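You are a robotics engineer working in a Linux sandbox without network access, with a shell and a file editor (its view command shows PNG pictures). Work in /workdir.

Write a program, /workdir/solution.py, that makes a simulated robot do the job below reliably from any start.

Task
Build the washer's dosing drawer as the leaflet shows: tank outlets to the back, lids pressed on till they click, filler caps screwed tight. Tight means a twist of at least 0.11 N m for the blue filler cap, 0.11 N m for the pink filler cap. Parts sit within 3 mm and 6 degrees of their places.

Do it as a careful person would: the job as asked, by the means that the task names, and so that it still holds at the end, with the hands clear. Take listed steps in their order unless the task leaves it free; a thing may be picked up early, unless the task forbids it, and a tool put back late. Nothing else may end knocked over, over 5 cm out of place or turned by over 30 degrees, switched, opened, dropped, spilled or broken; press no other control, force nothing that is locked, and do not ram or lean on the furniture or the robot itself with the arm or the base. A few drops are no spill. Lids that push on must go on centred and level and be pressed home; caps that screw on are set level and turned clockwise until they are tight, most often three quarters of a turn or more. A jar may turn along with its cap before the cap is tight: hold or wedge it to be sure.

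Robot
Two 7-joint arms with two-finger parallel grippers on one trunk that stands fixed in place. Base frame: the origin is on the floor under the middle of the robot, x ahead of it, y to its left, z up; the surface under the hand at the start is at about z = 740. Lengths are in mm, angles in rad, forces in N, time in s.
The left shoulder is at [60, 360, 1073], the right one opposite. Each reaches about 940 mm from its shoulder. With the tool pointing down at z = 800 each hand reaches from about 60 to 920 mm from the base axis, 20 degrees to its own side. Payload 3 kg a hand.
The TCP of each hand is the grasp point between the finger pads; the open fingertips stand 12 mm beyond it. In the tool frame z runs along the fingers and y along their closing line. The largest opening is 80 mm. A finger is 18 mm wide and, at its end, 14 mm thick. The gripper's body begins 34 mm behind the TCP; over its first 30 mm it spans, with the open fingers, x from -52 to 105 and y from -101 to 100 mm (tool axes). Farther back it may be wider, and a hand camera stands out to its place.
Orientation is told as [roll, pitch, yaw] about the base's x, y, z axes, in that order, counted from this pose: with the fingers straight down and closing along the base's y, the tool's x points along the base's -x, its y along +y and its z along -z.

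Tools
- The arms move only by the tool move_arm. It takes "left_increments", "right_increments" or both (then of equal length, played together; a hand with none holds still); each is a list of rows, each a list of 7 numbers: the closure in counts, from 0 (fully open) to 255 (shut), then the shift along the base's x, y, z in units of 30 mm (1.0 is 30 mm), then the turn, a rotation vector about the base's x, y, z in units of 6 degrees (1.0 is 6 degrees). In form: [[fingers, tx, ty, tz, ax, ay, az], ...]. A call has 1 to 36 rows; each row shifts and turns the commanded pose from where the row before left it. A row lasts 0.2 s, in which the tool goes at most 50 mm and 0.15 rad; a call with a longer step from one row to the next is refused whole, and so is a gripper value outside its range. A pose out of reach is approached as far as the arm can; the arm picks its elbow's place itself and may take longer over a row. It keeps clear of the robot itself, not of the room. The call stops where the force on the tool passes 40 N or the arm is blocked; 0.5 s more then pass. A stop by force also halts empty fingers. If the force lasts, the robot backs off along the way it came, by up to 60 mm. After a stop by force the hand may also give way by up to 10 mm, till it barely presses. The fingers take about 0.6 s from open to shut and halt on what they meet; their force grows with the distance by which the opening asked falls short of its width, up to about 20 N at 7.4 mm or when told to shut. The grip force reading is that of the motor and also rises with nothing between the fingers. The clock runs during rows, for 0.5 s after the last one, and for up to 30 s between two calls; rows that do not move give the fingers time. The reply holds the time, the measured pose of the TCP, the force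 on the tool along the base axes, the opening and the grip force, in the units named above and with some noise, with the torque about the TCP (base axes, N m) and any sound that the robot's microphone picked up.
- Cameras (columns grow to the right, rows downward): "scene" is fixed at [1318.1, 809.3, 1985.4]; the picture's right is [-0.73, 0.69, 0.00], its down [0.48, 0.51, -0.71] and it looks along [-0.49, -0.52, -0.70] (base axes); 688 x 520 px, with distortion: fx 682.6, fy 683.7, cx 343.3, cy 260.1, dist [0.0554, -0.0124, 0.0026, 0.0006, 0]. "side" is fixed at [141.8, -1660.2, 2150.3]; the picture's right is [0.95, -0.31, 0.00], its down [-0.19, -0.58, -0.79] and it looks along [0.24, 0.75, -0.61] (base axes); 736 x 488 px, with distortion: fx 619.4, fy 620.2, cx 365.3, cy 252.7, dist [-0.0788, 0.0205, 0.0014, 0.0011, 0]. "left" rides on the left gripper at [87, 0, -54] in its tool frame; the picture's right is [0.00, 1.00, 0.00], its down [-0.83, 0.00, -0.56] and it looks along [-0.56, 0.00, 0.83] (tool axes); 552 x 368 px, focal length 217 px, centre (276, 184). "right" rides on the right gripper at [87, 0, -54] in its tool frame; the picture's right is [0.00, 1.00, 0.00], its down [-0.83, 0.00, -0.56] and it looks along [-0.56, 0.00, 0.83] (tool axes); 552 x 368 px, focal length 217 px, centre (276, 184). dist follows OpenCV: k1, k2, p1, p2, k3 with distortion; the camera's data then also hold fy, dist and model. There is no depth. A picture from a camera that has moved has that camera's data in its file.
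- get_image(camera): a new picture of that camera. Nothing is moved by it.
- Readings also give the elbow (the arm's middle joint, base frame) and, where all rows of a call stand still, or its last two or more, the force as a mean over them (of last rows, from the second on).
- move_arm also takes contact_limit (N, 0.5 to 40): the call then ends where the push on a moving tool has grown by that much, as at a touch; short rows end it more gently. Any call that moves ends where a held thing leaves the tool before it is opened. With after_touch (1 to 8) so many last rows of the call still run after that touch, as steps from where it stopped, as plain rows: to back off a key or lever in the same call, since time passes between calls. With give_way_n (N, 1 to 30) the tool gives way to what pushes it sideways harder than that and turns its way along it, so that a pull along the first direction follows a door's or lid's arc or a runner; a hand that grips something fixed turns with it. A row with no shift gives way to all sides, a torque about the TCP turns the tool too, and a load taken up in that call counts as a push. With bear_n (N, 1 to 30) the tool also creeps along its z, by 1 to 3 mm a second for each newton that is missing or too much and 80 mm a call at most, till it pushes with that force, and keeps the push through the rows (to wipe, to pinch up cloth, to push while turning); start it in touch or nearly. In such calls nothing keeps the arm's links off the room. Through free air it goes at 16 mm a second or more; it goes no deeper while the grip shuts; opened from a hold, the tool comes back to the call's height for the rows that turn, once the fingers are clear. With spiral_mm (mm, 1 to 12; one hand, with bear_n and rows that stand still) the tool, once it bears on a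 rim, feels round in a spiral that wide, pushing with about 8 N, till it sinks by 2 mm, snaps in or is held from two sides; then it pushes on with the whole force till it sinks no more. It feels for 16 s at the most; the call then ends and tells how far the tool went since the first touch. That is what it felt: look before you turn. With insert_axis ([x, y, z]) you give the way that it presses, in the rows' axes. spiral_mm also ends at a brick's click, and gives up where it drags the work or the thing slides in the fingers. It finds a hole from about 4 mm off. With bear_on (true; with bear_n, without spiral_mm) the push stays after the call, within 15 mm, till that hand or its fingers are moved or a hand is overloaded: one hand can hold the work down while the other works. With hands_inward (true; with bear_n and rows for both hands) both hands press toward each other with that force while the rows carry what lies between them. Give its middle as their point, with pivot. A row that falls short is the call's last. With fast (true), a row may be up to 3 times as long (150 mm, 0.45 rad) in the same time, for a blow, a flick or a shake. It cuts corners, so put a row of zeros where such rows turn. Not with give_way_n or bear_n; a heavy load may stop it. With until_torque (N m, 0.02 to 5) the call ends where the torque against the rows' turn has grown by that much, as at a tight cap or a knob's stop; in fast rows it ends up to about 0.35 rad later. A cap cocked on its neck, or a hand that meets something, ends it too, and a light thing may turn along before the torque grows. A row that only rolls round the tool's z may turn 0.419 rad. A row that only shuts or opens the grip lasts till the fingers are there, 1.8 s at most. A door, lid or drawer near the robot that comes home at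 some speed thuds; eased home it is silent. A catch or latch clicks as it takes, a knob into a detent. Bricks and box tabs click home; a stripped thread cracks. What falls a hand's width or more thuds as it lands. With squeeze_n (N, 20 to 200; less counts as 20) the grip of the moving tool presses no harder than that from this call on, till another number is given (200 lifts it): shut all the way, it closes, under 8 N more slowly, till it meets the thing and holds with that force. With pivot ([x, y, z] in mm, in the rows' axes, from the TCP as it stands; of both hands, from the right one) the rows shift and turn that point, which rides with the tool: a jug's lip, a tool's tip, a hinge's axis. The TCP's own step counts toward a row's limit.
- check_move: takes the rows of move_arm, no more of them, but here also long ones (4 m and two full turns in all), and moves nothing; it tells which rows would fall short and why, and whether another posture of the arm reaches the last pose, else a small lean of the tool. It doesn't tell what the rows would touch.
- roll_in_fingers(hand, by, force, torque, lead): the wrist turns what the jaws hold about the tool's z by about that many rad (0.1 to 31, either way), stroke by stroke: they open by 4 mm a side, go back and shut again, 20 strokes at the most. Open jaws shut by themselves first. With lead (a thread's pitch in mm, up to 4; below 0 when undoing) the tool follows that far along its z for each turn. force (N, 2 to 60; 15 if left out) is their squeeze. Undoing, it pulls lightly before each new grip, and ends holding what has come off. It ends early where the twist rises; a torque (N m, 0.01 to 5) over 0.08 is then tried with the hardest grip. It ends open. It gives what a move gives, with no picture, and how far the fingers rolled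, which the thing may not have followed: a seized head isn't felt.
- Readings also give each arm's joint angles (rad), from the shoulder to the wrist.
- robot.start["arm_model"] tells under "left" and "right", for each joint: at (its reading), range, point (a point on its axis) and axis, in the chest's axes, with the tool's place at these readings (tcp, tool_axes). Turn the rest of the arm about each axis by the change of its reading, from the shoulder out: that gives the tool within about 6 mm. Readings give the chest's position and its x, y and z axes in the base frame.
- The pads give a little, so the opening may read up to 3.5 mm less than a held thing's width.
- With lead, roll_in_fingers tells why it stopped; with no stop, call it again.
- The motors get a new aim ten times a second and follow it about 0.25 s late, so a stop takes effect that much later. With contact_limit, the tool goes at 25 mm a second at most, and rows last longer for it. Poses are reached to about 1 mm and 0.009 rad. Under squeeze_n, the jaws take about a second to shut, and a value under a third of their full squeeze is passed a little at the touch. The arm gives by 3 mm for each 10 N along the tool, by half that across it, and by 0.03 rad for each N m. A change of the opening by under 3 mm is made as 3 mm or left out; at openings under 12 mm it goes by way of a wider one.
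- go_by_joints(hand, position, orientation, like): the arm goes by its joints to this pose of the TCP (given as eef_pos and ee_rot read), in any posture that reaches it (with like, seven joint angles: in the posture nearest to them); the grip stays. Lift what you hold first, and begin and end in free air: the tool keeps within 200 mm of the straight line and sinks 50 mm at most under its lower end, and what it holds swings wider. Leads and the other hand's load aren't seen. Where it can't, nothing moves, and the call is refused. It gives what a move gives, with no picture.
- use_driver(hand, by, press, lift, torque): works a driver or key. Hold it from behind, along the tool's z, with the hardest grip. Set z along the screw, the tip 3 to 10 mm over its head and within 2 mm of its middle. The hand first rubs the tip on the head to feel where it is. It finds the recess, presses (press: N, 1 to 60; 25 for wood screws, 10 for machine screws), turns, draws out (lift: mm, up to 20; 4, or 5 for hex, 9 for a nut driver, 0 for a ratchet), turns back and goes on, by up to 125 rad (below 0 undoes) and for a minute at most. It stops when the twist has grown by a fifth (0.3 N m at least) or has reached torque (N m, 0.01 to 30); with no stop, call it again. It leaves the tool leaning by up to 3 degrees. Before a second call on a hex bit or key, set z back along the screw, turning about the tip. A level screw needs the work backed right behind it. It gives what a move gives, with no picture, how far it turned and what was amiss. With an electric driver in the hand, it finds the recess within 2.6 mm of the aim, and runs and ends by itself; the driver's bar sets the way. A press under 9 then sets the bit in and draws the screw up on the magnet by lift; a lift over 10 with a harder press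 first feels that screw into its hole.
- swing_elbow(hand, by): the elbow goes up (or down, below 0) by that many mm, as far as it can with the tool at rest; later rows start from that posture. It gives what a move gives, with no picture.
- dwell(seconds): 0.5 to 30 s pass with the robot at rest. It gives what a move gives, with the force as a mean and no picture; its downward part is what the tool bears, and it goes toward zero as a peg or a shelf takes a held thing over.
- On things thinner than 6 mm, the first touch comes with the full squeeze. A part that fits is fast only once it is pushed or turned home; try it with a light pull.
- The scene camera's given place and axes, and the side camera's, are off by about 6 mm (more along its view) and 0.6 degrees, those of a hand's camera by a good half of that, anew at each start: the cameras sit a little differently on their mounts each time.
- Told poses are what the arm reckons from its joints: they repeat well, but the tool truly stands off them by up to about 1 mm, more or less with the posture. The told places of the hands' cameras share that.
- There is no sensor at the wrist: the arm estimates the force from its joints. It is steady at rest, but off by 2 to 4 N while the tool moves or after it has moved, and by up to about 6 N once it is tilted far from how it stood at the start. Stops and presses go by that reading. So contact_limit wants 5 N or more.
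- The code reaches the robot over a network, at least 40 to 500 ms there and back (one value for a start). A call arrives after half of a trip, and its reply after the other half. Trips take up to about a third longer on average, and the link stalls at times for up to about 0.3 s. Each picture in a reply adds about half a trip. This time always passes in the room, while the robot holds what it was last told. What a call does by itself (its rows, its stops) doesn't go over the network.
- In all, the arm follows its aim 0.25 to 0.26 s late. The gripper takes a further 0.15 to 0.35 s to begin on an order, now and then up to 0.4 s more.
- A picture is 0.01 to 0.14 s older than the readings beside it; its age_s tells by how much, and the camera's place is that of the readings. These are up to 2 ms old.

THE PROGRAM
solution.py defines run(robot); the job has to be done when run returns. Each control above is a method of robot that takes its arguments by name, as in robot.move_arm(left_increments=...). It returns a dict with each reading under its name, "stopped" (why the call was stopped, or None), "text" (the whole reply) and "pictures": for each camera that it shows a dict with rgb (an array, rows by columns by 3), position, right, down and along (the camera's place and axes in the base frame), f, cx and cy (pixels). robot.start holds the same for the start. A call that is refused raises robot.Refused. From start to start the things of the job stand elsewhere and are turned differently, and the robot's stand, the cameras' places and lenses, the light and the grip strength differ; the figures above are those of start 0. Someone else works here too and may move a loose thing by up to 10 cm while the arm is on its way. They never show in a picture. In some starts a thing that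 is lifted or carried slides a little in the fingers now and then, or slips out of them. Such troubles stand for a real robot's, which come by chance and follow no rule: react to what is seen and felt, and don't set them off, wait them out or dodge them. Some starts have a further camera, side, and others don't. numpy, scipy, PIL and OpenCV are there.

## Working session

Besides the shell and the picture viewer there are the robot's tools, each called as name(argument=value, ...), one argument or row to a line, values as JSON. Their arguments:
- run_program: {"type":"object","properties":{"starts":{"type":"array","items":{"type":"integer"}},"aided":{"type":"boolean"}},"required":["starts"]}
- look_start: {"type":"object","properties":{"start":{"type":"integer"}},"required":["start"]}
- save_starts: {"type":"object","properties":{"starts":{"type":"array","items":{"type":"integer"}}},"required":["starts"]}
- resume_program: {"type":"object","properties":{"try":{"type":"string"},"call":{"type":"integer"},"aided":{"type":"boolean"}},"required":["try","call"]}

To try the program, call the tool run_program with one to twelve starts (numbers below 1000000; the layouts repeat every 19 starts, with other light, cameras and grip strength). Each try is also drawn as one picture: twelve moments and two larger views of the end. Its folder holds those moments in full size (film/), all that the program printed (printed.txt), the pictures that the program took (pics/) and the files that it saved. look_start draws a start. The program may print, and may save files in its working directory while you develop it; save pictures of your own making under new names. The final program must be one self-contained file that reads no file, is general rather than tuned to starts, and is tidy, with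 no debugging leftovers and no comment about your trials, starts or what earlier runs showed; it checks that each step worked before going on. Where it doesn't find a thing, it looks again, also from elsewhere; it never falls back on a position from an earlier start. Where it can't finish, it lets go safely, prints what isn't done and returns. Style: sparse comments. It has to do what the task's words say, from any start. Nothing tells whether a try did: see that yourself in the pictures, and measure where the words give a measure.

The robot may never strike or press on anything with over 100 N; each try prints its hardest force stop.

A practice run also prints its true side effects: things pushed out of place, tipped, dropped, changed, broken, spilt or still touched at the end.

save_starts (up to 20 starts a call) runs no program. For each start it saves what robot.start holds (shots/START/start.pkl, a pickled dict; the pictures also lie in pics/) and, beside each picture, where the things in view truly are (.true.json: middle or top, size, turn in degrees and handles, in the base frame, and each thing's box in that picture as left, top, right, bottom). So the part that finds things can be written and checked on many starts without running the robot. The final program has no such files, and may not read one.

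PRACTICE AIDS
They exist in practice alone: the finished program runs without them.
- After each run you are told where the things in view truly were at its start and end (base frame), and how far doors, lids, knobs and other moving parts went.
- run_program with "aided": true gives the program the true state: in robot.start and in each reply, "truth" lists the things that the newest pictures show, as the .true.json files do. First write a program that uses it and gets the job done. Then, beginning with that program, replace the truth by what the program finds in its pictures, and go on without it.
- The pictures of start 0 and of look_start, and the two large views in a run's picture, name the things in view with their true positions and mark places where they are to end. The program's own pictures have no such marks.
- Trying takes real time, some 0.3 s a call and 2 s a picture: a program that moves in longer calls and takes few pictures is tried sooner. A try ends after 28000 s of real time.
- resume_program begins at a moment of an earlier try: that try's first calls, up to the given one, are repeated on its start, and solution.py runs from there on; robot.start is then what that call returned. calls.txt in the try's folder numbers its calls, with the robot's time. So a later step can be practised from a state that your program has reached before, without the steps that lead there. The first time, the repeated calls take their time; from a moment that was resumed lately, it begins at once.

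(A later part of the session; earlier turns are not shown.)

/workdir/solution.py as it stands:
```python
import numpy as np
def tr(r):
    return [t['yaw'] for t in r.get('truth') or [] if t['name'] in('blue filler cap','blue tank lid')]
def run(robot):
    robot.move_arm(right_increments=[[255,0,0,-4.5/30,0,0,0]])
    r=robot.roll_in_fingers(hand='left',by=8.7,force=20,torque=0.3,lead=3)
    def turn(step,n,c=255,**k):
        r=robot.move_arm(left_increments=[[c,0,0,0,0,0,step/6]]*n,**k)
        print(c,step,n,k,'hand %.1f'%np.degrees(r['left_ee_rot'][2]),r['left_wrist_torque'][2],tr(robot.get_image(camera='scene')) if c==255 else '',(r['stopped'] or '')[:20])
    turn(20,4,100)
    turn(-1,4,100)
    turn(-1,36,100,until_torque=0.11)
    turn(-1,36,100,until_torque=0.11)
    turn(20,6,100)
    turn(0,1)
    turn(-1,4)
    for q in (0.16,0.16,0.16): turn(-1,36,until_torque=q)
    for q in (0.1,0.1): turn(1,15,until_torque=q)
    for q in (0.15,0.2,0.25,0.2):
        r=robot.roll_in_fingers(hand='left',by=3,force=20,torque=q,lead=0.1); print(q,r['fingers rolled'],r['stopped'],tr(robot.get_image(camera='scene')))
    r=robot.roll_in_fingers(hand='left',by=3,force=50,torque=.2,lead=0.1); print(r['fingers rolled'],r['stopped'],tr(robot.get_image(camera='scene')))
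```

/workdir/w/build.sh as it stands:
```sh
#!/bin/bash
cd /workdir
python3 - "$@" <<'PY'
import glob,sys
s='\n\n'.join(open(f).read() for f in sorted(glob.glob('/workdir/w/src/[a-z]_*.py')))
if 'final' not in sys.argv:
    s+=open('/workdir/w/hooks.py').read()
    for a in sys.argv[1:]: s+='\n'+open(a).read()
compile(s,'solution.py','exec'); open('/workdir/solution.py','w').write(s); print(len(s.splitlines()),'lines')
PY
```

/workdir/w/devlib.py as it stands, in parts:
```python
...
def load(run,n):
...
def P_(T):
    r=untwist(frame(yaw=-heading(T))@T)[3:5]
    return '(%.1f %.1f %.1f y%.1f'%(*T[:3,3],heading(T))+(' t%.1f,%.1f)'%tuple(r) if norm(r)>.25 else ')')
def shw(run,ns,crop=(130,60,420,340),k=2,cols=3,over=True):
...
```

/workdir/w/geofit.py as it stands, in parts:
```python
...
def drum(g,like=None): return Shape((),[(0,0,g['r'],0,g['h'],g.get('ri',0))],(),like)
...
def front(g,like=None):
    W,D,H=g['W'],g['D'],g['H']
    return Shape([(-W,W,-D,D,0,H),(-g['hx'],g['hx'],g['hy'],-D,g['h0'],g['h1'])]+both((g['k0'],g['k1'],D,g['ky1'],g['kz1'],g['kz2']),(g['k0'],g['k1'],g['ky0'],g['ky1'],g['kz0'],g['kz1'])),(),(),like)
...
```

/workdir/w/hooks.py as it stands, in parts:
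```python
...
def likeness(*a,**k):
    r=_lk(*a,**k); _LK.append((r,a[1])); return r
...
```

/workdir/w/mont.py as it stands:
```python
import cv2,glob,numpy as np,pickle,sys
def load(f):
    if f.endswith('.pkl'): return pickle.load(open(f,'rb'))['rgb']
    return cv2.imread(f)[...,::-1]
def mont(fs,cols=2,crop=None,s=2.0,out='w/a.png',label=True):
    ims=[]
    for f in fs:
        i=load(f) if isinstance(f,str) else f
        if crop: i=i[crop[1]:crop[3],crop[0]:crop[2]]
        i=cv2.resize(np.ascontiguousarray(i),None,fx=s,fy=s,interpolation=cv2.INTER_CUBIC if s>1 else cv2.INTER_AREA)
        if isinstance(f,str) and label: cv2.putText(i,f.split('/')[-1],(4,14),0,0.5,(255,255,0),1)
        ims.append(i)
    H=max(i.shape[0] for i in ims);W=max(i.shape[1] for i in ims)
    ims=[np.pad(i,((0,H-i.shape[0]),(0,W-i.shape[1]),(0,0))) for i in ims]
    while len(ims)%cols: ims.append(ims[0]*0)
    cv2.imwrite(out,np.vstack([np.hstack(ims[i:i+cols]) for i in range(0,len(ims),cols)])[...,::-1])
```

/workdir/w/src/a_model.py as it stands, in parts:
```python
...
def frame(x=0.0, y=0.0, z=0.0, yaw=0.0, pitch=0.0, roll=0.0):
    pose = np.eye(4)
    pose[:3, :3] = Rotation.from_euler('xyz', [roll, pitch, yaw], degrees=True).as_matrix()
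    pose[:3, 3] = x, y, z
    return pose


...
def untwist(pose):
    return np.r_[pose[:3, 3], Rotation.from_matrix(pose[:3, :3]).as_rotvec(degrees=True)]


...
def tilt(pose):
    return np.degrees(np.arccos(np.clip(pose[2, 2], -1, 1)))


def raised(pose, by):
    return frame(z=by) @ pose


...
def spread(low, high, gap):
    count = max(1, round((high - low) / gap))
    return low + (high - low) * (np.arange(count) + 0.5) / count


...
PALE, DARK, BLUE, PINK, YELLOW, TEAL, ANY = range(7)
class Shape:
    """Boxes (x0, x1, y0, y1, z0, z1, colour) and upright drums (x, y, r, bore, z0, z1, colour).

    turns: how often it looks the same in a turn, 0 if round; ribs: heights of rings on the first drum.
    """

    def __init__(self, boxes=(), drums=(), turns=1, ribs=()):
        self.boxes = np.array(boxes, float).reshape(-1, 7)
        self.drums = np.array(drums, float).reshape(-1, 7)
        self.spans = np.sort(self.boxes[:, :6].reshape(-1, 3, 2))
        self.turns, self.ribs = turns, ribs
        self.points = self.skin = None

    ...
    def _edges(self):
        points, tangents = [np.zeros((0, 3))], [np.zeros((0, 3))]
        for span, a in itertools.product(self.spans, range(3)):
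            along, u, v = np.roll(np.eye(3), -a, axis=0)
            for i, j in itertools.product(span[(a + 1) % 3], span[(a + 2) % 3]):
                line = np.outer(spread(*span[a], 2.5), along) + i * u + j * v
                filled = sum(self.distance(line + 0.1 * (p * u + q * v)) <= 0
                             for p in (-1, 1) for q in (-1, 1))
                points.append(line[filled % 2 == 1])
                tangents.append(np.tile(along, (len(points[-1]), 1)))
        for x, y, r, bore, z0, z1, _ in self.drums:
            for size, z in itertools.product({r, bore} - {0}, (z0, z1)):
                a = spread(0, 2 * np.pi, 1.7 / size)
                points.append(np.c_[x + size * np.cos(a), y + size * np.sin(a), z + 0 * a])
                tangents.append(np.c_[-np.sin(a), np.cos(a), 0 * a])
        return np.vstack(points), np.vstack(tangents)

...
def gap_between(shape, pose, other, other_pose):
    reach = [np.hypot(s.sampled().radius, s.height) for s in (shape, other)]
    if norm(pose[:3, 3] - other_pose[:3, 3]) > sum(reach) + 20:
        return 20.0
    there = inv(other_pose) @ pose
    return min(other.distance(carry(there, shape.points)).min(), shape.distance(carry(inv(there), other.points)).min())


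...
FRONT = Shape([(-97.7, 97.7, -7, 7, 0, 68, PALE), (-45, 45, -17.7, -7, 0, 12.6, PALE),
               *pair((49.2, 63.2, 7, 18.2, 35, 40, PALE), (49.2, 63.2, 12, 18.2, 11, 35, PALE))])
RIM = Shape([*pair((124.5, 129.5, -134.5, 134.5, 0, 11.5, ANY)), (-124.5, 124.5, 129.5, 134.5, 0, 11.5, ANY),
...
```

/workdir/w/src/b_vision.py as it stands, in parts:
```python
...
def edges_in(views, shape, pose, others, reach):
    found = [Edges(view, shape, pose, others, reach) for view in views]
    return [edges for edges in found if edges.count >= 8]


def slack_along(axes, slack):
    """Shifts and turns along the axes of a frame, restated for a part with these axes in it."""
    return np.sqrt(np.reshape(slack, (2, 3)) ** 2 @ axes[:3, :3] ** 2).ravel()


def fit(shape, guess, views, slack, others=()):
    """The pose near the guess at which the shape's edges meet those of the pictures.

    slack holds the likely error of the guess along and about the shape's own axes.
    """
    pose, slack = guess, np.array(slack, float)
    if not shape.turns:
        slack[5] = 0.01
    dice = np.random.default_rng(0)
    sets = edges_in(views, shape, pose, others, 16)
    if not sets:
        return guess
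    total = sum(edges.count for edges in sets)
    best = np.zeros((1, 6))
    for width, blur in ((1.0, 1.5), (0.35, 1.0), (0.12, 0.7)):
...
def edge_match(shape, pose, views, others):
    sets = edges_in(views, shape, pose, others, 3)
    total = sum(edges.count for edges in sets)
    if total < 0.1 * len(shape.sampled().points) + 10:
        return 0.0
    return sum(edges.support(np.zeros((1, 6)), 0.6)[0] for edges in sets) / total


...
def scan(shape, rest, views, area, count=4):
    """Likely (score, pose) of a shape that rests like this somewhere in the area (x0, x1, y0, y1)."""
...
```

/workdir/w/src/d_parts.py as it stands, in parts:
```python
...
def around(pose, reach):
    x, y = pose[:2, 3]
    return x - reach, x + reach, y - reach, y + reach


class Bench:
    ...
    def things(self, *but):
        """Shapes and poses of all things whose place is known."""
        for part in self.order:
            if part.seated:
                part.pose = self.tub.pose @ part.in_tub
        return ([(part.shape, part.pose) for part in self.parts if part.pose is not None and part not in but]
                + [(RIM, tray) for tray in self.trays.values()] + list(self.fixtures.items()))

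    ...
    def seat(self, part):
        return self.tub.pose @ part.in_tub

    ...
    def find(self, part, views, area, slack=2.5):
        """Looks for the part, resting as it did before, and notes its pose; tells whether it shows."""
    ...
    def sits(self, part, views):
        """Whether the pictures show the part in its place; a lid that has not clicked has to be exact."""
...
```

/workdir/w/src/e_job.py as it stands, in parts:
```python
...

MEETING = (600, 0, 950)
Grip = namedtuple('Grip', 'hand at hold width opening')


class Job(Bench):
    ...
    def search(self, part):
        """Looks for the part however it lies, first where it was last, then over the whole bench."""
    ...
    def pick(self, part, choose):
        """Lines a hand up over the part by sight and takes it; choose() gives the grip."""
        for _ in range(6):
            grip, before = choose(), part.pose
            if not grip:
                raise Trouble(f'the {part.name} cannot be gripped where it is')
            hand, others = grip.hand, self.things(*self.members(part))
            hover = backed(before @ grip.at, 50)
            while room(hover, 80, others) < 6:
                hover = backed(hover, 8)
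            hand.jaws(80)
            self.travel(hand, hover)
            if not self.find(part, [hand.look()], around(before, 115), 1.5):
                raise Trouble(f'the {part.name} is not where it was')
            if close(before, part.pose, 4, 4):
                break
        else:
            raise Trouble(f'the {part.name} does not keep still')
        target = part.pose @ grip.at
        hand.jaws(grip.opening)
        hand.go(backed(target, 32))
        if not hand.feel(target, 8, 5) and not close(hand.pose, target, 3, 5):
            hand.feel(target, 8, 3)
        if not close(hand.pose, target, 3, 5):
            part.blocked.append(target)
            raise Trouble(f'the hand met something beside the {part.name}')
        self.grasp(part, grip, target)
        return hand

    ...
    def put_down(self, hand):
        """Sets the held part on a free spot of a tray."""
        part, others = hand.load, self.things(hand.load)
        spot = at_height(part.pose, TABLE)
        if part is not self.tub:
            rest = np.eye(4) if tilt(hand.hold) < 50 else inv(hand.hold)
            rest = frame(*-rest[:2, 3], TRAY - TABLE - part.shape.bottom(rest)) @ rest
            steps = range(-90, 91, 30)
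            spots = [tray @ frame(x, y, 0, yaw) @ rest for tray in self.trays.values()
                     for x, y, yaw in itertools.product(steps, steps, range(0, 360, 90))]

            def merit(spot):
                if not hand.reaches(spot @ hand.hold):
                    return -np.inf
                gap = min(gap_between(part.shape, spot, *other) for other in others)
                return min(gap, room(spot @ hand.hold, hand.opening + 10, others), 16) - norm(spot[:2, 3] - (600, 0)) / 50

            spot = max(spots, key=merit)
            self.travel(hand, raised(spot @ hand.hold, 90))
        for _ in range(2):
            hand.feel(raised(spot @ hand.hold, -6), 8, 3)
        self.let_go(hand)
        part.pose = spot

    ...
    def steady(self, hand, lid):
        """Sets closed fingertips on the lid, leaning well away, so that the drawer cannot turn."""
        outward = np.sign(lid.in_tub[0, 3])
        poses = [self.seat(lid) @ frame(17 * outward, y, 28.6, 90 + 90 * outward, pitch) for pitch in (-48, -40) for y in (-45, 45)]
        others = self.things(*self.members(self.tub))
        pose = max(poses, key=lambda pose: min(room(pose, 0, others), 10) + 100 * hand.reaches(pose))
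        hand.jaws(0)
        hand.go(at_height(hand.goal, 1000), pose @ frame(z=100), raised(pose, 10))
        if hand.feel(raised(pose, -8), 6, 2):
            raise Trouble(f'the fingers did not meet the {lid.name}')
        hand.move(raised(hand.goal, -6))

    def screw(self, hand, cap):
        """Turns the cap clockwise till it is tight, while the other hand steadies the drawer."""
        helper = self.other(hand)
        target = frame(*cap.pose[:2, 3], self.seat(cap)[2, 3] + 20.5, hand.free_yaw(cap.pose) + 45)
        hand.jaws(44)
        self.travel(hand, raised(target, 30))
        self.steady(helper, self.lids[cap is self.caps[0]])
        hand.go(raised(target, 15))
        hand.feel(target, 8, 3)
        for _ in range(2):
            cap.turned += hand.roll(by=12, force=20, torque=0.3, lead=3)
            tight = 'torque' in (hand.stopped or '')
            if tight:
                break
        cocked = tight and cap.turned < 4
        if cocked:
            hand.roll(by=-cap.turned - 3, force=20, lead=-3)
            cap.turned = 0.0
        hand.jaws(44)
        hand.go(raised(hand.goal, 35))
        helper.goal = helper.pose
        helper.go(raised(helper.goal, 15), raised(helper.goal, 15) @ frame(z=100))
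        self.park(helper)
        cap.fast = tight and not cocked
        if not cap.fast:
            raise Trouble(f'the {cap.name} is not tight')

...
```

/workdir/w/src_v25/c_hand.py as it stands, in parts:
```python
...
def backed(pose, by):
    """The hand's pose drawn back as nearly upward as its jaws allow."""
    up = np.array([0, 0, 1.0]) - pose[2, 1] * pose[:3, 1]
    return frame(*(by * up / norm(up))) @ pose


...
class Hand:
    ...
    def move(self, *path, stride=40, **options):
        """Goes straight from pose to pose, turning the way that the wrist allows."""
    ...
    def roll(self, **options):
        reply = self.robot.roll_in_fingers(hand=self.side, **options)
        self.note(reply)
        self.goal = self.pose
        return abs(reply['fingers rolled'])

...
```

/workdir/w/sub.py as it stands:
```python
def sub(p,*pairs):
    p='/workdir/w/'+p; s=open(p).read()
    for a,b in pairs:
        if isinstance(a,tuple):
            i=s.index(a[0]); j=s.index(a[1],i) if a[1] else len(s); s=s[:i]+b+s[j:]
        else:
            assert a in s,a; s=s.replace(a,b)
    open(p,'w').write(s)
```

```bash
cd /workdir; python3 - <<'E'
exec(open('/workdir/w/sub.py').read())
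sub('src/e_job.py',(("        for _ in range(2):\n            cap.turned +=","        cocked = tight"),
"""        for torque in (0.2, 0.2, 0.17):
            rolled = hand.roll(by=max(3, THREAD + 2 - cap.turned), force=20, torque=torque, lead=PITCH)
            cap.turned += rolled
            tight = 'torque' in (hand.stopped or '') and (cap.turned > THREAD - 0.6 or rolled < 1)
            if tight:
                break
"""),("force=20, lead=-3)","force=20, lead=-PITCH)"),("hand.move(raised(hand.goal, -6))","hand.move(raised(hand.goal, -10))"),
("MEETING = (600, 0, 950)\n","MEETING = (600, 0, 950)\nTHREAD, PITCH = 3 * np.pi, 3\n"))
E
grep -n -A28 "def screw" w/src/e_job.py; grep -n "sits drawer front False" -B8 -A8 runs/028_start19/log.txt | cut -c1-150
```

```text
453:    def screw(self, hand, cap):
454-        """Turns the cap clockwise till it is tight, while the other hand steadies the drawer."""
455-        helper = self.other(hand)
456-        target = frame(*cap.pose[:2, 3], self.seat(cap)[2, 3] + 20.5, hand.free_yaw(cap.pose) + 45)
457-        hand.jaws(44)
458-        self.travel(hand, raised(target, 30))
459-        self.steady(helper, self.lids[cap is self.caps[0]])
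460-        hand.go(raised(target, 15))
461-        hand.feel(target, 8, 3)
462-        for torque in (0.2, 0.2, 0.17):
463-            rolled = hand.roll(by=max(3, THREAD + 2 - cap.turned), force=20, torque=torque, lead=PITCH)
464-            cap.turned += rolled
465-            tight = 'torque' in (hand.stopped or '') and (cap.turned > THREAD - 0.6 or rolled < 1)
466-            if tight:
467-                break
468-        cocked = tight and cap.turned < 4
469-        if cocked:
470-            hand.roll(by=-cap.turned - 3, force=20, lead=-PITCH)
471-            cap.turned = 0.0
472-        hand.jaws(44)
473-        hand.go(raised(hand.goal, 35))
474-        helper.goal = helper.pose
475-        helper.go(raised(helper.goal, 15), raised(helper.goal, 15) @ frame(z=100))
476-        self.park(helper)
477-        cap.fast = tight and not cocked
478-        if not cap.fast:
479-            raise Trouble(f'the {cap.name} is not tight')
480-
481-    def check(self, hand, part):
262- 299  mount ok ['drawer front'] t=710
263- 301    pic 66 l (546.7 -21.0 962.8 y0.1 t0.1,0.3)
264- 301   find tub True (555.4 -21.4 740.0 y-90.2) 0.60/0.31 [66]
265- 301   sits gel flap True [ 0.1  0.4  0.2 -0.2  0.   0.1] 0.44
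266- 301   sits blue lid True [ 0.2  0.3 -0.1 -0.5  0.7  0.8] 0.77
267- 301   sits pink lid True [-0.1  0.3 -0.7  0.2  0.3  0.4] 0.90
268- 301   sits blue filler cap True [0.1 0.4 0.4 0.1 0.  0. ] 0.66
269- 301   sits pink filler cap True [-0.2 -0.1  0.1  0.1 -0.1  0. ] 0.61
270: 301   sits drawer front False [60.8 88.1 74.1  0.1 -0.1  0. ] 0.61
271- 303    pic 67 l (488.5 -21.5 941.6 y-0.1)
272- 303   find tub True (556.3 -21.6 740.0 y-90.1) 0.62/0.28 [67]
273- 303   sits drawer front True [-0.1  0.1  1.9  0.3  0.5  0.1] 0.68
```

```bash
cd /workdir; tail -32 runs/028_start17/log.txt | cut -c1-150; cat w/devlib.py | head -60
```

```text
 306   sits pink filler cap True [-0.   0.  -0.2 -0.   0.   0. ] 0.62
 306  mount ok ['pink filler cap'] t=764
 306   grip drawer front l (812.8 374.4 808.0 y-92.6) hold (0.0 0.0 64.0 y0.0) 28
 310    pic 64 l (813.0 375.2 858.6 y-92.8 t0.1,0.2)
 310   find drawer front True (811.4 373.3 744.0 y-92.5) 0.51/0.46 [64]
 313    play l 7 [8] (811.1 373.3 807.5 y-92.3 t0.1,0.2) e [-0.2 -0.  -0.5]
 314    shut 13.8 (811.1 373.0 807.8 y-92.3 t0.2,-0.3)
 315    pic 65 l (811.1 373.0 807.8 y-92.3 t0.2,-0.3)
 315   pick ok ['drawer front'] t=784
 317    pic 66 l (575.1 60.7 838.4 y-98.1 t0.2,-0.6)
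 317   find tub True (661.4 49.9 739.9 y-98.3) 0.57/0.21 [66]
 317   sight drawer front seat (574.0 63.4 739.9 y-98.5)
 320    play l 12 [8] (574.0 62.6 826.3 y-98.6 t-0.0,-0.3) STOP
 321    play l 10 [12] (573.8 62.8 826.3 y-98.6 t0.3,-0.3) STOP
 324    pic 67 l (573.6 63.4 837.4 y-98.6 t-0.2,-0.5)
 324   find tub True (661.8 49.8 740.0 y-98.5) 0.55/0.24 [67]
 324   sight drawer front seat (574.6 63.2 740.0 y-98.5)
 327    play l 12 [8] (574.9 60.4 826.0 y-98.6) STOP
 328    play l 10 [12] (574.3 60.9 803.5 y-98.6 t-0.3,-0.2) STOP
 328   place ok ['drawer front'] t=808
 332    pic 68 l (571.3 41.1 942.7 y-98.1)
 332   find tub True (662.3 53.0 740.0 y-99.3) 0.59/0.28 [68]
 332   sits drawer front True [-0.1 -1.7  0.5 -0.6 -0.1  0.5] 0.66
 332  mount ok ['drawer front'] t=812
 334    pic 69 l (653.4 55.6 963.2 y0.0 t-0.2,0.1)
 334   find tub True (661.4 52.8 740.0 y-99.1) 0.55/0.26 [69]
 334   sits gel flap True [-0.2  0.3  0.2 -0.1 -0.1 -0.1] 0.38
 334   sits blue lid True [-0.1  0.3 -1.   0.2 -0.5 -0.1] 0.85
 334   sits pink lid True [ 0.3  0.4 -1.   0.   0.2 -0. ] 0.79
 334   sits blue filler cap True [ 0.3  0.6  0.3  0.1  0.1 -0. ] 0.64
 334   sits pink filler cap True [-0.1 -0.2  0.5  0.1  0.   0. ] 0.33
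 334   sits drawer front True [-1.2 -0.8  1.8 -0.1 -0.1  0.5] 0.67
import sys,glob,json,pickle,time,numpy as np,cv2
sys.path.insert(0,'/workdir/w')
from mont import mont
np.set_printoptions(suppress=True,precision=2,linewidth=200)
def source(): return '\n\n'.join(open(f).read() for f in sorted(glob.glob('/workdir/w/src/[a-z]_*.py')))
for f in sorted(glob.glob('/workdir/w/src/[a-z]_*.py')): exec(compile(open(f).read(),f,'exec'))
SH={'drawer tub':(TUB,5.8),'blue tank':(tank_shape(BLUE),-7.5),'pink tank':(tank_shape(PINK),-7.5),'blue tank lid':(lid_shape(BLUE),0),'pink tank lid':(lid_shape(PINK),0),
 'blue filler cap':(cap_shape(BLUE),0),'pink filler cap':(cap_shape(PINK),0),'level float':(FLOAT,0),'filter tube':(TUBE,0),'gel flap':(FLAP,0),'drawer front':(FRONT,-.3)}
def truepose(t):
    return frame(*t['centre'][:2],t['foot_top_z'][0],t['yaw'])@frame(0,SH[t['name']][1])
def truths(k):
    th={}
    for f in glob.glob(f'/workdir/shots/{k}/pics/*.true.json'):
        for t in json.load(open(f))['things']:
            if t['name'] in SH: th[t['name'],tuple(t['centre'])]=t
    return [(t['name'],SH[t['name']][0],truepose(t)) for t in th.values()]
def draw(v,items,k=2,col=(0,255,0)):
    im=cv2.resize(v.rgb,None,fx=k,fy=k,interpolation=cv2.INTER_CUBIC)
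    for sh,T in items:
        P,uv,n=v.edges(sh,T,[o for o in items if o[1] is not T])
        for u in (uv+.5)*k-.5: im[int(round(u[1])),int(round(u[0]))]=col; im[int(round(u[1])),int(round(u[0]))+1]=col
    return im
class FakeRobot:
    start=pickle.load(open('/workdir/shots/0/start.pkl','rb'))
    class Refused(Exception): pass
def rundir(run): return glob.glob(f'/workdir/runs/{run:03d}_*' if isinstance(run,int) else f'/workdir/runs/{run[0]:03d}_start{run[1]}')[0]
def load(run,n):
    d=pickle.load(open(rundir(run)+f'/v{n:03d}.pkl','rb'))
    J=Job(FakeRobot); h=J.hands[d['side']=='right']; h.pose=h.goal=d['pose']; h.opening=d['opening']; h.mount=d['mount']; h.hold=d['hold']
    J.trays=d.get('trays',{}); h.seen_hold=d.get('seen')
    if d.get('holder') is not None: J.fixtures[HOLDER]=d['holder']
    for p,(name,st) in zip(J.parts,d['parts'].items()):
        p.pose,p.seated=st[:2]
        if name==d['load']: h.load=p
    J.d=d
    return J,h,View(d['pic'],h)
def P_(T):
    r=untwist(frame(yaw=-heading(T))@T)[3:5]
    return '(%.1f %.1f %.1f y%.1f'%(*T[:3,3],heading(T))+(' t%.1f,%.1f)'%tuple(r) if norm(r)>.25 else ')')
def shw(run,ns,crop=(130,60,420,340),k=2,cols=3,over=True):
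    ims=[]
    for n in ns:
        if isinstance(n,tuple): run,n=n
        J,h,v=load(run,n); im=draw(v,J.things() if over else [],k)
        if crop: im=im[crop[1]*k:crop[3]*k,crop[0]*k:crop[2]*k].copy()
        cv2.putText(im,str(n),(4,16),0,.6,(255,255,0),2); ims.append(im)
    mont(ims,cols,None,1,'/workdir/w/a.png')
```

```bash
cd /workdir; export OMP_NUM_THREADS=1; grep "front" runs/028_start17/log.txt | head -4; python3 - <<'E'
exec(open('/workdir/w/devlib.py').read())
shw((28,17),[64,66,68,69],(0,0,552,340),1,2,False)
import shutil; shutil.copy('w/a.png','w/b.png')
shw((28,17),[64,66,68,69],(0,0,552,340),2,2,True)
E
```

```text
  14   find drawer front True (812.8 374.4 744.0 y-92.6) 0.42/0.42 [1, 2, 3, 4, 5, 6]
 306   grip drawer front l (812.8 374.4 808.0 y-92.6) hold (0.0 0.0 64.0 y0.0) 28
 310   find drawer front True (811.4 373.3 744.0 y-92.5) 0.51/0.46 [64]
 315   pick ok ['drawer front'] t=784
```

View /workdir/w/a.png

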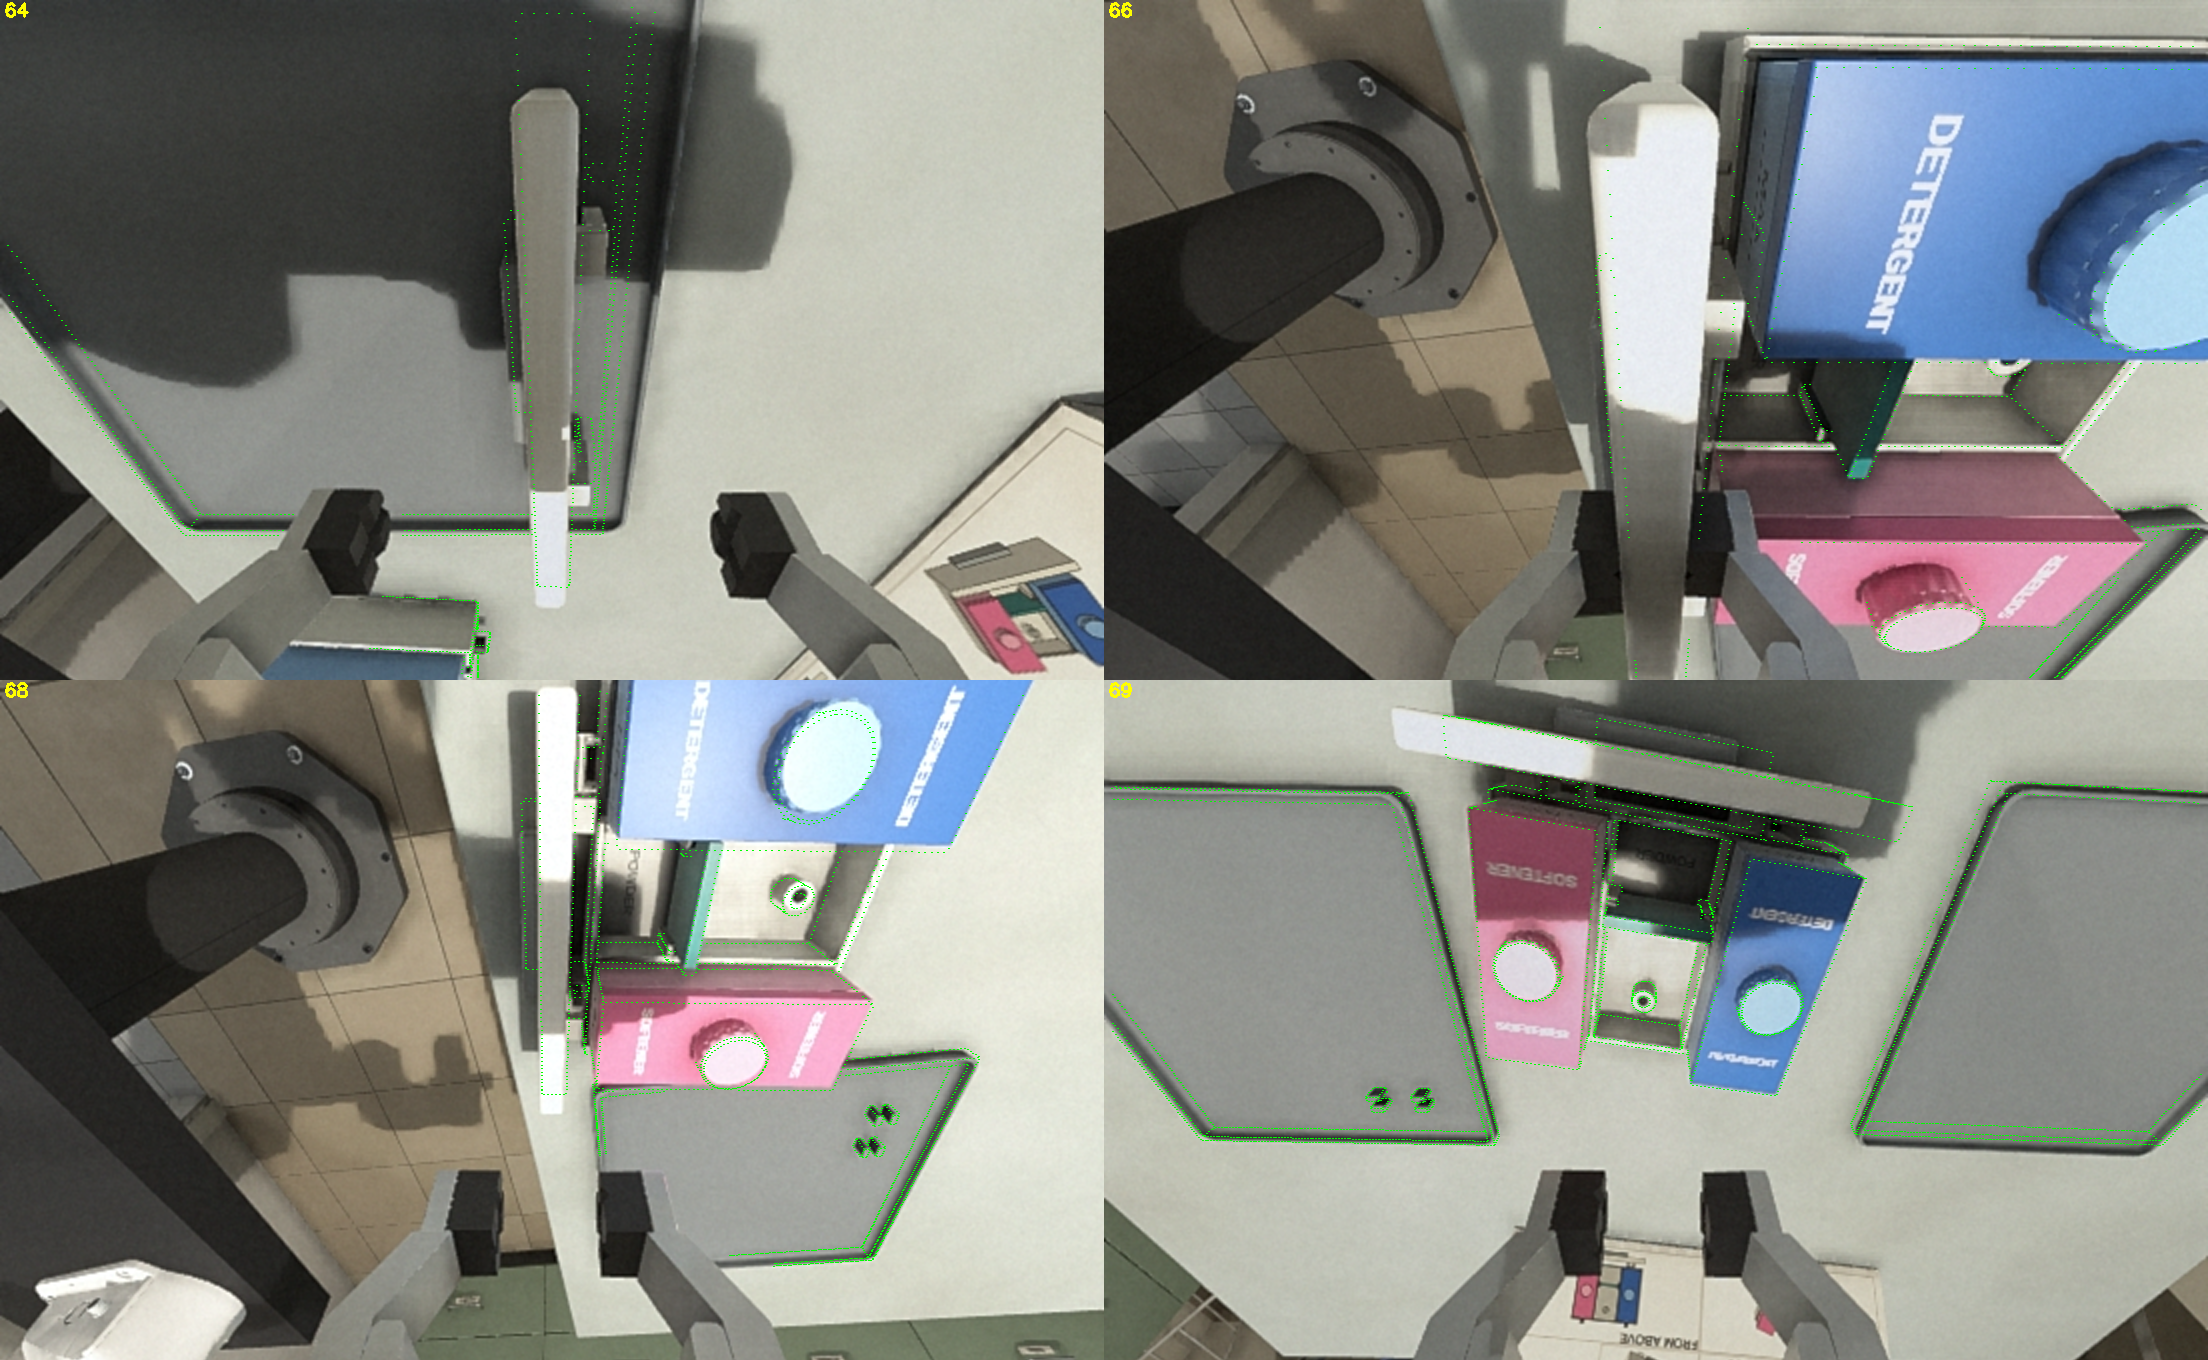

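```bash
cd /workdir; export OMP_NUM_THREADS=1; cat > /tmp/f1.py <<'E'
exec(open('/workdir/w/devlib.py').read())
import re
def dirs(shape,pose,views,others):
    sets=edges_in(views,shape,pose,others,3)
    if not sets: return np.zeros(3)
    S=np.concatenate([(e.peaks*np.exp(-.5*(e.offsets/.6)**2)).max(1) for e in sets]); Jm=np.vstack([e.by_part[:,:3] for e in sets])
    W=Jm**2/(Jm**2).sum(1,keepdims=True)
    return S@W/W.sum(0),W.sum(0)
J,h,v=load((28,17),64)
true=frame(811.2,359.6,744,-92.4)
for name,vs in (('survey',[load((28,17),n)[2] for n in range(1,7)]),('pick',[v])):
    for w in vs: w.hand.mount=h.mount
    o=J.things(J.front)
    T=fit(FRONT,true,vs,2.5*ON_TABLE,o); print(name,P_(T),likeness(FRONT,T,vs,o),dirs(FRONT,T,vs,o))
    print([round(likeness(FRONT,T@frame(x),vs,o),2) for x in range(-20,21,2)])
    print([round(dirs(FRONT,T@frame(x),vs,o)[0][0],2) for x in range(-20,21,2)])
    print([(round(float(s),2),P_(p)) for s,p in scan(FRONT,frame(z=744),vs,around(T,115),6)])
E
python3 /tmp/f1.py
```

```text
survey (812.3 360.3 744.0 y-92.5) 0.5834935144537946 (array([0.53, 0.6 , 0.66]), array([ 443.62, 1050.14,  588.24]))
[np.float64(0.41), np.float64(0.42), np.float64(0.42), np.float64(0.42), np.float64(0.42), np.float64(0.43), np.float64(0.44), np.float64(0.45), np.float64(0.46), np.float64(0.51), np.float64(0.58), np.float64(0.5), np.float64(0.46), np.float64(0.45), np.float64(0.44), np.float64(0.44), np.float64(0.43), np.float64(0.43), np.float64(0.42), np.float64(0.42), np.float64(0.41)]
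[np.float64(0.04), np.float64(0.05), np.float64(0.05), np.float64(0.04), np.float64(0.03), np.float64(0.03), np.float64(0.04), np.float64(0.07), np.float64(0.1), np.float64(0.24), np.float64(0.53), np.float64(0.18), np.float64(0.09), np.float64(0.06), np.float64(0.06), np.float64(0.05), np.float64(0.05), np.float64(0.05), np.float64(0.06), np.float64(0.07), np.float64(0.05)]
[(0.81, '(811.3 359.3 744.0 y-92.4)'), (0.81, '(811.3 335.3 744.0 y-92.4)'), (0.8, '(814.3 386.3 744.0 y-92.4)'), (0.77, '(814.3 407.3 744.0 y-92.4)'), (0.76, '(811.3 314.3 744.0 y-92.4)'), (0.76, '(799.3 374.3 744.0 y-92.4)')]
pick (810.8 359.9 744.0 y-92.5) 0.6400731367988264 (array([0.34, 0.71, 0.34]), array([ 33.97, 252.08,  14.95]))
[np.float64(0.47), np.float64(0.47), np.float64(0.48), np.float64(0.49), np.float64(0.51), np.float64(0.5), np.float64(0.52), np.float64(0.53), np.float64(0.55), np.float64(0.58), np.float64(0.64), np.float64(0.62), np.float64(0.56), np.float64(0.53), np.float64(0.49), np.float64(0.48), np.float64(0.46), np.float64(0.45), np.float64(0.44), np.float64(0.42), np.float64(0.42)]
[np.float64(0.08), np.float64(0.02), np.float64(0.1), np.float64(0.1), np.float64(0.07), np.float64(0.04), np.float64(0.07), np.float64(0.11), np.float64(0.07), np.float64(0.16), np.float64(0.34), np.float64(0.31), np.float64(0.09), np.float64(0.13), np.float64(0.08), np.float64(0.1), np.float64(0.06), np.float64(0.13), np.float64(0.11), np.float64(0.04), np.float64(0.09)]
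[(0.88, '(809.8 358.9 744.0 y-92.4)'), (0.77, '(809.8 337.9 744.0 y-92.4)'), (0.77, '(830.8 349.9 744.0 y91.0)'), (0.75, '(830.8 370.9 744.0 y91.0)'), (0.75, '(830.8 319.9 744.0 y91.0)'), (0.72, '(809.8 379.9 744.0 y-92.4)')]
```

```bash
cd /workdir; export OMP_NUM_THREADS=1; cat > /tmp/f2.py <<'E'
exec(open('/workdir/w/devlib.py').read())
J,h,v=load((28,17),64)
b=J.front.pose; o=J.things(J.front)
for s,p in scan(FRONT,frame(*-b[:2,3])@b,[v],around(b,115),6):
    T=fit(FRONT,p,[v],slack_along(b,1.5*ON_TABLE),o)
    print(round(float(s),2),P_(p),P_(T),round(likeness(FRONT,T,[v],o),2),round(min(gap_between(FRONT,p,*x) for x in o),1))
print(P_(J.trays[1]))
E
python3 /tmp/f2.py; grep -h "find drawer front" runs/028_*/log.txt runs/02[24]_*/log.txt| awk '{print $9,$10}' | tr '\n' ' '; grep -h "  tray" runs/028_*/log.txt
```

```text
0.78 (811.8 373.4 744.0 y-92.6) (811.3 373.2 744.0 y-92.5) 0.51 8.4
0.75 (808.8 346.4 744.0 y-92.6) (810.3 346.3 744.0 y-92.4) 0.46 10.1
0.75 (808.8 325.4 744.0 y-92.6) (809.3 325.9 744.0 y-92.5) 0.37 -4.6
0.73 (811.8 394.4 744.0 y-92.6) (812.2 393.6 744.0 y-92.4) 0.42 -0.9
0.7 (832.8 373.4 744.0 y-92.6) (828.7 374.0 744.0 y-92.6) 0.27 -2.2
0.67 (829.8 397.4 744.0 y92.3) (830.4 396.4 744.0 y90.4) 0.26 -5.5
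(712.8 366.0 740.0 y177.5)
y-100.2) 0.57/0.51 y-100.1) 0.69/0.54 y-92.6) 0.42/0.42 y-92.5) 0.51/0.46 y-82.5) 0.63/0.48 y-82.3) 0.75/0.63 y-91.9) 0.57/0.47 y-91.8) 0.67/0.60 y-90.1) 0.62/0.47 y-90.3) 0.67/0.52 y-90.0) 0.71/0.59 y-80.0) 0.57/0.44 y-79.7) 0.66/0.52 y-83.5) 0.58/0.45 y-83.5) 0.74/0.60 y-89.8) 0.62/0.48 y-89.6) 0.74/0.58 y-71.0) 0.61/0.48 y-88.4) 0.60/0.50 y-88.2) 0.70/0.57 y-86.2) 0.59/0.45 y-86.0) 0.69/0.57 y-76.8) 0.61/0.50 y-76.7) 0.71/0.55 y-73.4) 0.58/0.48 y-73.5) 0.64/0.52 y-73.4) 0.60/0.50 y-73.5) 0.64/0.53 y-100.0) 0.56/0.48 y-99.8) 0.67/0.56 y-83.5) 0.61/0.48 y-83.4) 0.71/0.60 y-70.8) 0.62/0.50 y-71.0) 0.60/0.49 y-70.9) 0.69/0.52 y-71.0) 0.61/0.50 y-70.9) 0.68/0.52 y-71.0) 0.63/0.51 y-70.9) 0.68/0.51 y-70.9) 0.62/0.50 y-70.9) 0.67/0.50 y-71.0) 0.61/0.50 y-70.9) 0.68/0.53 y-70.9) 0.62/0.50 y-70.9) 0.68/0.52 y-83.2) 0.59/0.44 y-83.1) 0.60/0.48 y-73.4) 0.58/0.47 y-73.3) 0.65/0.55   14   tray (654.7 214.4 740.0 y79.9)
  30   tray (675.9 -367.9 740.0 y90.3)
  14   tray (712.8 366.0 740.0 y177.5)
  30   tray (715.4 -215.7 740.0 y89.0)
  14   tray (713.8 176.7 740.0 y97.5)
  30   tray (732.7 -413.2 740.0 y89.3)
  14   tray (603.1 272.2 740.0 y88.1)
  30   tray (621.3 -313.3 740.0 y177.7)
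  14   tray (718.4 332.1 740.0 y179.9)
  30   tray (736.8 -271.0 740.0 y96.9)
  14   tray (707.5 318.0 740.0 y100.3)
  30   tray (715.3 -263.8 740.0 y87.7)
```

```bash
cd /workdir; export OMP_NUM_THREADS=1; python3 - <<'E'
exec(open('/workdir/w/sub.py').read())
sub('src/a_model.py',("""    turns: how often it looks the same in a turn, 0 if round; ribs: heights of rings on the first drum.
""","""    turns: how often it looks the same in a turn, 0 if round; ribs: heights of rings on the first drum;
    slender: its edges along x would drown out the few that tell where it is along x.
"""),("turns=1, ribs=()):","turns=1, ribs=(), slender=False):"),("self.turns, self.ribs = turns, ribs","self.turns, self.ribs, self.slender = turns, ribs, slender"),
("np.outer(spread(*span[a], 2.5), along)","np.outer(spread(*span[a], 8 if self.slender and not a else 2.5), along)"),
("(49.2, 63.2, 12, 18.2, 11, 35, PALE))])","(49.2, 63.2, 12, 18.2, 11, 35, PALE))], slender=True)"))
sub('src/b_vision.py',("""    pose, slack = guess, np.array(slack, float)
""","""    if shape.slender and slack[0] > 1.3:
        shifted = [guess @ frame(x) for x in sorted(np.arange(-24, 25, 1.5), key=abs)]
        guess = max(shifted, key=lambda pose: edge_match(shape, pose, views, others))
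    pose, slack = guess, np.array(slack, float)
"""))
E
cat > /tmp/f3.py <<'E'
exec(open('/workdir/w/devlib.py').read())
import re,os
rng=np.random.default_rng(0)
for d in sorted(glob.glob('/workdir/runs/028_*')+glob.glob('/workdir/runs/024_*')+glob.glob('/workdir/runs/022_*'))[int(sys.argv[1])::2]:
    run=tuple(int(x) for x in re.findall(r'\d+',os.path.basename(d))); out=[]
    L=open(d+'/log.txt').read().splitlines(); pic=None; t0=time.time()
    for l in L:
        m=re.search(r'pic (\d+)',l)
        if m: pic=int(m.group(1))
        m=re.search(r'find drawer front \w+ \((\S+) (\S+) (\S+) y(-?[\d.]+).*\[(.*)\]',l)
        if m:
            ns=eval('['+m.group(5)+']'); old=frame(*map(float,m.groups()[:4]))
            try: J,h,v=load(run,ns[-1]+(len(ns)==6))
            except Exception as e: continue
            vs=[load(run,n)[2] for n in ns]
            if len(ns)==6:
                for w in vs: w.hand.mount=h.mount
                J.front.pose=None; J.trays={}; area=(400,1040,-60,640)
            else:
                J.front.pose=old@frame(rng.uniform(-15,15),rng.uniform(-2,2),0,rng.uniform(-2,2)); area=around(J.front.pose,115)
            ok=J.find(J.front,vs,area,2.5 if len(ns)==6 else 1.5); T=J.front.pose
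            o=J.things(J.front)
            out.append('F%d %s'%(len(ns),'%.1f %.2f/%.2f'%((inv(old)@T)[0,3],likeness(FRONT,T,vs,o),max(likeness(FRONT,T@frame(x),vs,o) for x in (-14,-10,-6,6,10,14))) if ok else 'NONE'))
        if 'sits drawer front' in l:
            J,h,v=load(run,pic); J.front.seated=True
            J.find(J.tub,[v],around(J.tub.pose,115),2); o=J.things(J.front)
            T=fit(FRONT,J.seat(J.front),[v],(1.5,1.5,2,1,1,1),o)
            out.append('S %s %s %.2f'%(str(J.sits(J.front,[v]))[0],np.round(untwist(inv(J.seat(J.front))@T)[:3],1).tolist(),edge_match(FRONT,T,[v],o)))
    print(run,' | '.join(out),'%.0fs'%(time.time()-t0),flush=True)
E
(python3 /tmp/f3.py 0 > /tmp/o0 2>&1 & python3 /tmp/f3.py 1 > /tmp/o1 2>&1; wait); cat /tmp/o0 /tmp/o1 | cut -c1-210
python3 - <<'E'
import json,glob
S=set()
for f in glob.glob('/workdir/shots/*/pics/*.true.json'):
    for t in json.load(open(f))['things']:
        if 'tray' in t['name']: S.add((t['name'],tuple(t['size'])))
print(sorted(S))
E
```

```text
(22, 10) F6 -0.1 0.56/0.34 | F1 0.3 0.66/0.54 8s
(22, 12) F6 -0.0 0.60/0.32 6s
(22, 14) F6 0.0 0.57/0.31 | F1 -1.0 0.63/0.49 8s
(22, 8) F6 0.0 0.56/0.32 | F2 0.0 0.60/0.37 | F2 -0.0 0.58/0.33 | F2 0.0 0.60/0.36 16s
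(24, 10) F6 -0.1 0.58/0.35 | F1 -0.3 0.65/0.51 | S T [0.4, -1.2, 0.7] 0.75 | S T [-0.7, -1.4, 1.5] 0.80 20s
(24, 3) F6 -0.0 0.55/0.31 | F1 0.0 0.49/0.38 | S T [0.3, -0.6, 1.3] 0.62 | S T [-0.1, 0.1, 1.2] 0.78 19s
(28, 16) F6 0.1 0.55/0.30 | F1 0.2 0.62/0.48 | S T [0.7, -1.0, 0.9] 0.73 | S T [-0.4, -0.6, 1.4] 0.72 19s
(28, 18) F6 0.0 0.62/0.34 | F1 0.1 0.68/0.52 | S T [-0.4, -1.7, 0.6] 0.72 | S T [-0.9, -1.3, 0.9] 0.70 18s
(28, 20) F6 0.0 0.59/0.34 | F3 0.0 0.60/0.40 | F1 0.0 0.64/0.50 | S T [-0.0, -1.1, 1.2] 0.71 | S T [-0.4, -0.9, 1.2] 0.70 | S T [-0.8, -0.0, 2.0] 0.62 29s
(22, 11) F6 0.0 0.60/0.37 | F1 0.9 0.69/0.52 9s
(22, 13) F6 0.0 0.56/0.33 | F1 0.1 0.62/0.50 8s
(22, 15) F6 0.0 0.61/0.33 | F1 0.0 0.67/0.50 8s
(22, 9) F6 0.0 0.51/0.30 | F1 -0.1 0.57/0.47 8s
(24, 12) F6 0.0 0.61/0.32 | F3 -0.0 0.57/0.35 | F3 0.1 0.66/0.47 | F3 -0.1 0.58/0.37 | F3 0.0 0.67/0.47 | F3 -0.0 0.59/0.37 | F3 -0.1 0.66/0.47 | F3 -0.3 0.60/0.35 | F3 -0.1 0.65/0.47 | F3 -0.1 0.58/0.37 | F3 0
(24, 8) F6 -0.0 0.56/0.31 | F1 1.9 0.59/0.45 | S T [0.0, -1.1, 1.1] 0.70 | S T [-1.0, -0.9, 1.4] 0.63 18s
(28, 17) F6 14.1 0.56/0.30 | F1 13.8 0.57/0.43 | S F [19.0, -1.0, 0.4] 0.72 | S F [18.3, -0.8, 1.2] 0.71 19s
(28, 19) F6 -0.1 0.56/0.30 | F1 1.0 0.59/0.48 | S T [1.0, -1.1, 0.7] 0.72 | S F [0.4, -2.6, 1.1] 0.71 | S T [-0.1, 0.1, 1.9] 0.63 25s
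(28, 21) F6 0.0 0.55/0.31 | F1 -0.0 0.60/0.45 | S T [1.0, -0.9, 1.0] 0.65 | S T [0.2, -1.6, 1.1] 0.69 20s
[('detergent parts tray', (260.0, 270.0, 13.0)), ('softener parts tray', (260.0, 270.0, 16.0))]
```

```bash
cd /workdir; export OMP_NUM_THREADS=1; for d in runs/028_* runs/024_start{10,3,8} runs/022_start{9,10,11,13,14,15}; do echo -n "$(basename $d): "; grep -h "find drawer front" $d/log.txt | sed -n '1p;$p' | awk '{printf "%s %s %s  ", $6,$7,$9}'; awk '/pick ok .*drawer front/{f=1} f&&/STOP/{printf "%s ", $8=="" ? $7 : $8} /place ok .*drawer front/{f=0}' $d/log.txt; echo; done
```

```text
028_start16: (748.0 199.1 y-100.2)  (746.3 198.7 y-100.1)  804.4 
028_start17: (812.8 374.4 y-92.6)  (811.4 373.3 y-92.5)  826.3 826.3 826.0 803.5 
028_start18: (805.5 188.4 y-82.5)  (804.2 187.0 y-82.3)  804.1 
028_start19: (700.4 270.1 y-91.9)  (698.8 269.5 y-91.8)  805.0 
028_start20: (815.4 330.6 y-90.1)  (814.4 330.4 y-90.0)  805.6 
028_start21: (800.4 335.8 y-80.0)  (799.0 335.5 y-79.7)  804.9 
024_start10: (841.3 330.3 y-83.5)  (839.9 329.2 y-83.4)  804.2 
024_start3: (805.3 333.7 y-83.2)  (804.1 333.6 y-83.1)  803.9 
024_start8: (912.1 420.0 y-73.4)  (911.8 419.4 y-73.3)  807.1 
022_start9: (767.3 250.4 y-100.0)  (766.9 250.0 y-99.8)  804.5 
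022_start10: (841.5 329.8 y-83.5)  (840.1 330.1 y-83.5)  805.1 
022_start11: (790.0 220.5 y-89.8)  (788.8 220.5 y-89.6)  804.6 
022_start13: (731.7 334.4 y-88.4)  (730.8 334.2 y-88.2)  805.8 
022_start14: (787.3 190.0 y-86.2)  (785.8 188.6 y-86.0)  805.1 
022_start15: (813.0 345.3 y-76.8)  (812.0 344.4 y-76.7)  804.2 
```

```bash
cd /workdir; python3 - <<'E'
exec(open('/workdir/w/sub.py').read())
sub('src/e_job.py',("""            hover = backed(before @ grip.at, 50)
""","""            hover = backed(before @ grip.at, 50)
            if part.shape.slender and tilt(before) < 30:
                hover = min((hover @ frame(y=aside) for aside in (-45, 45)), key=hand.stretch)
"""))
E
w/build.sh
```

```text
1600 lines
```

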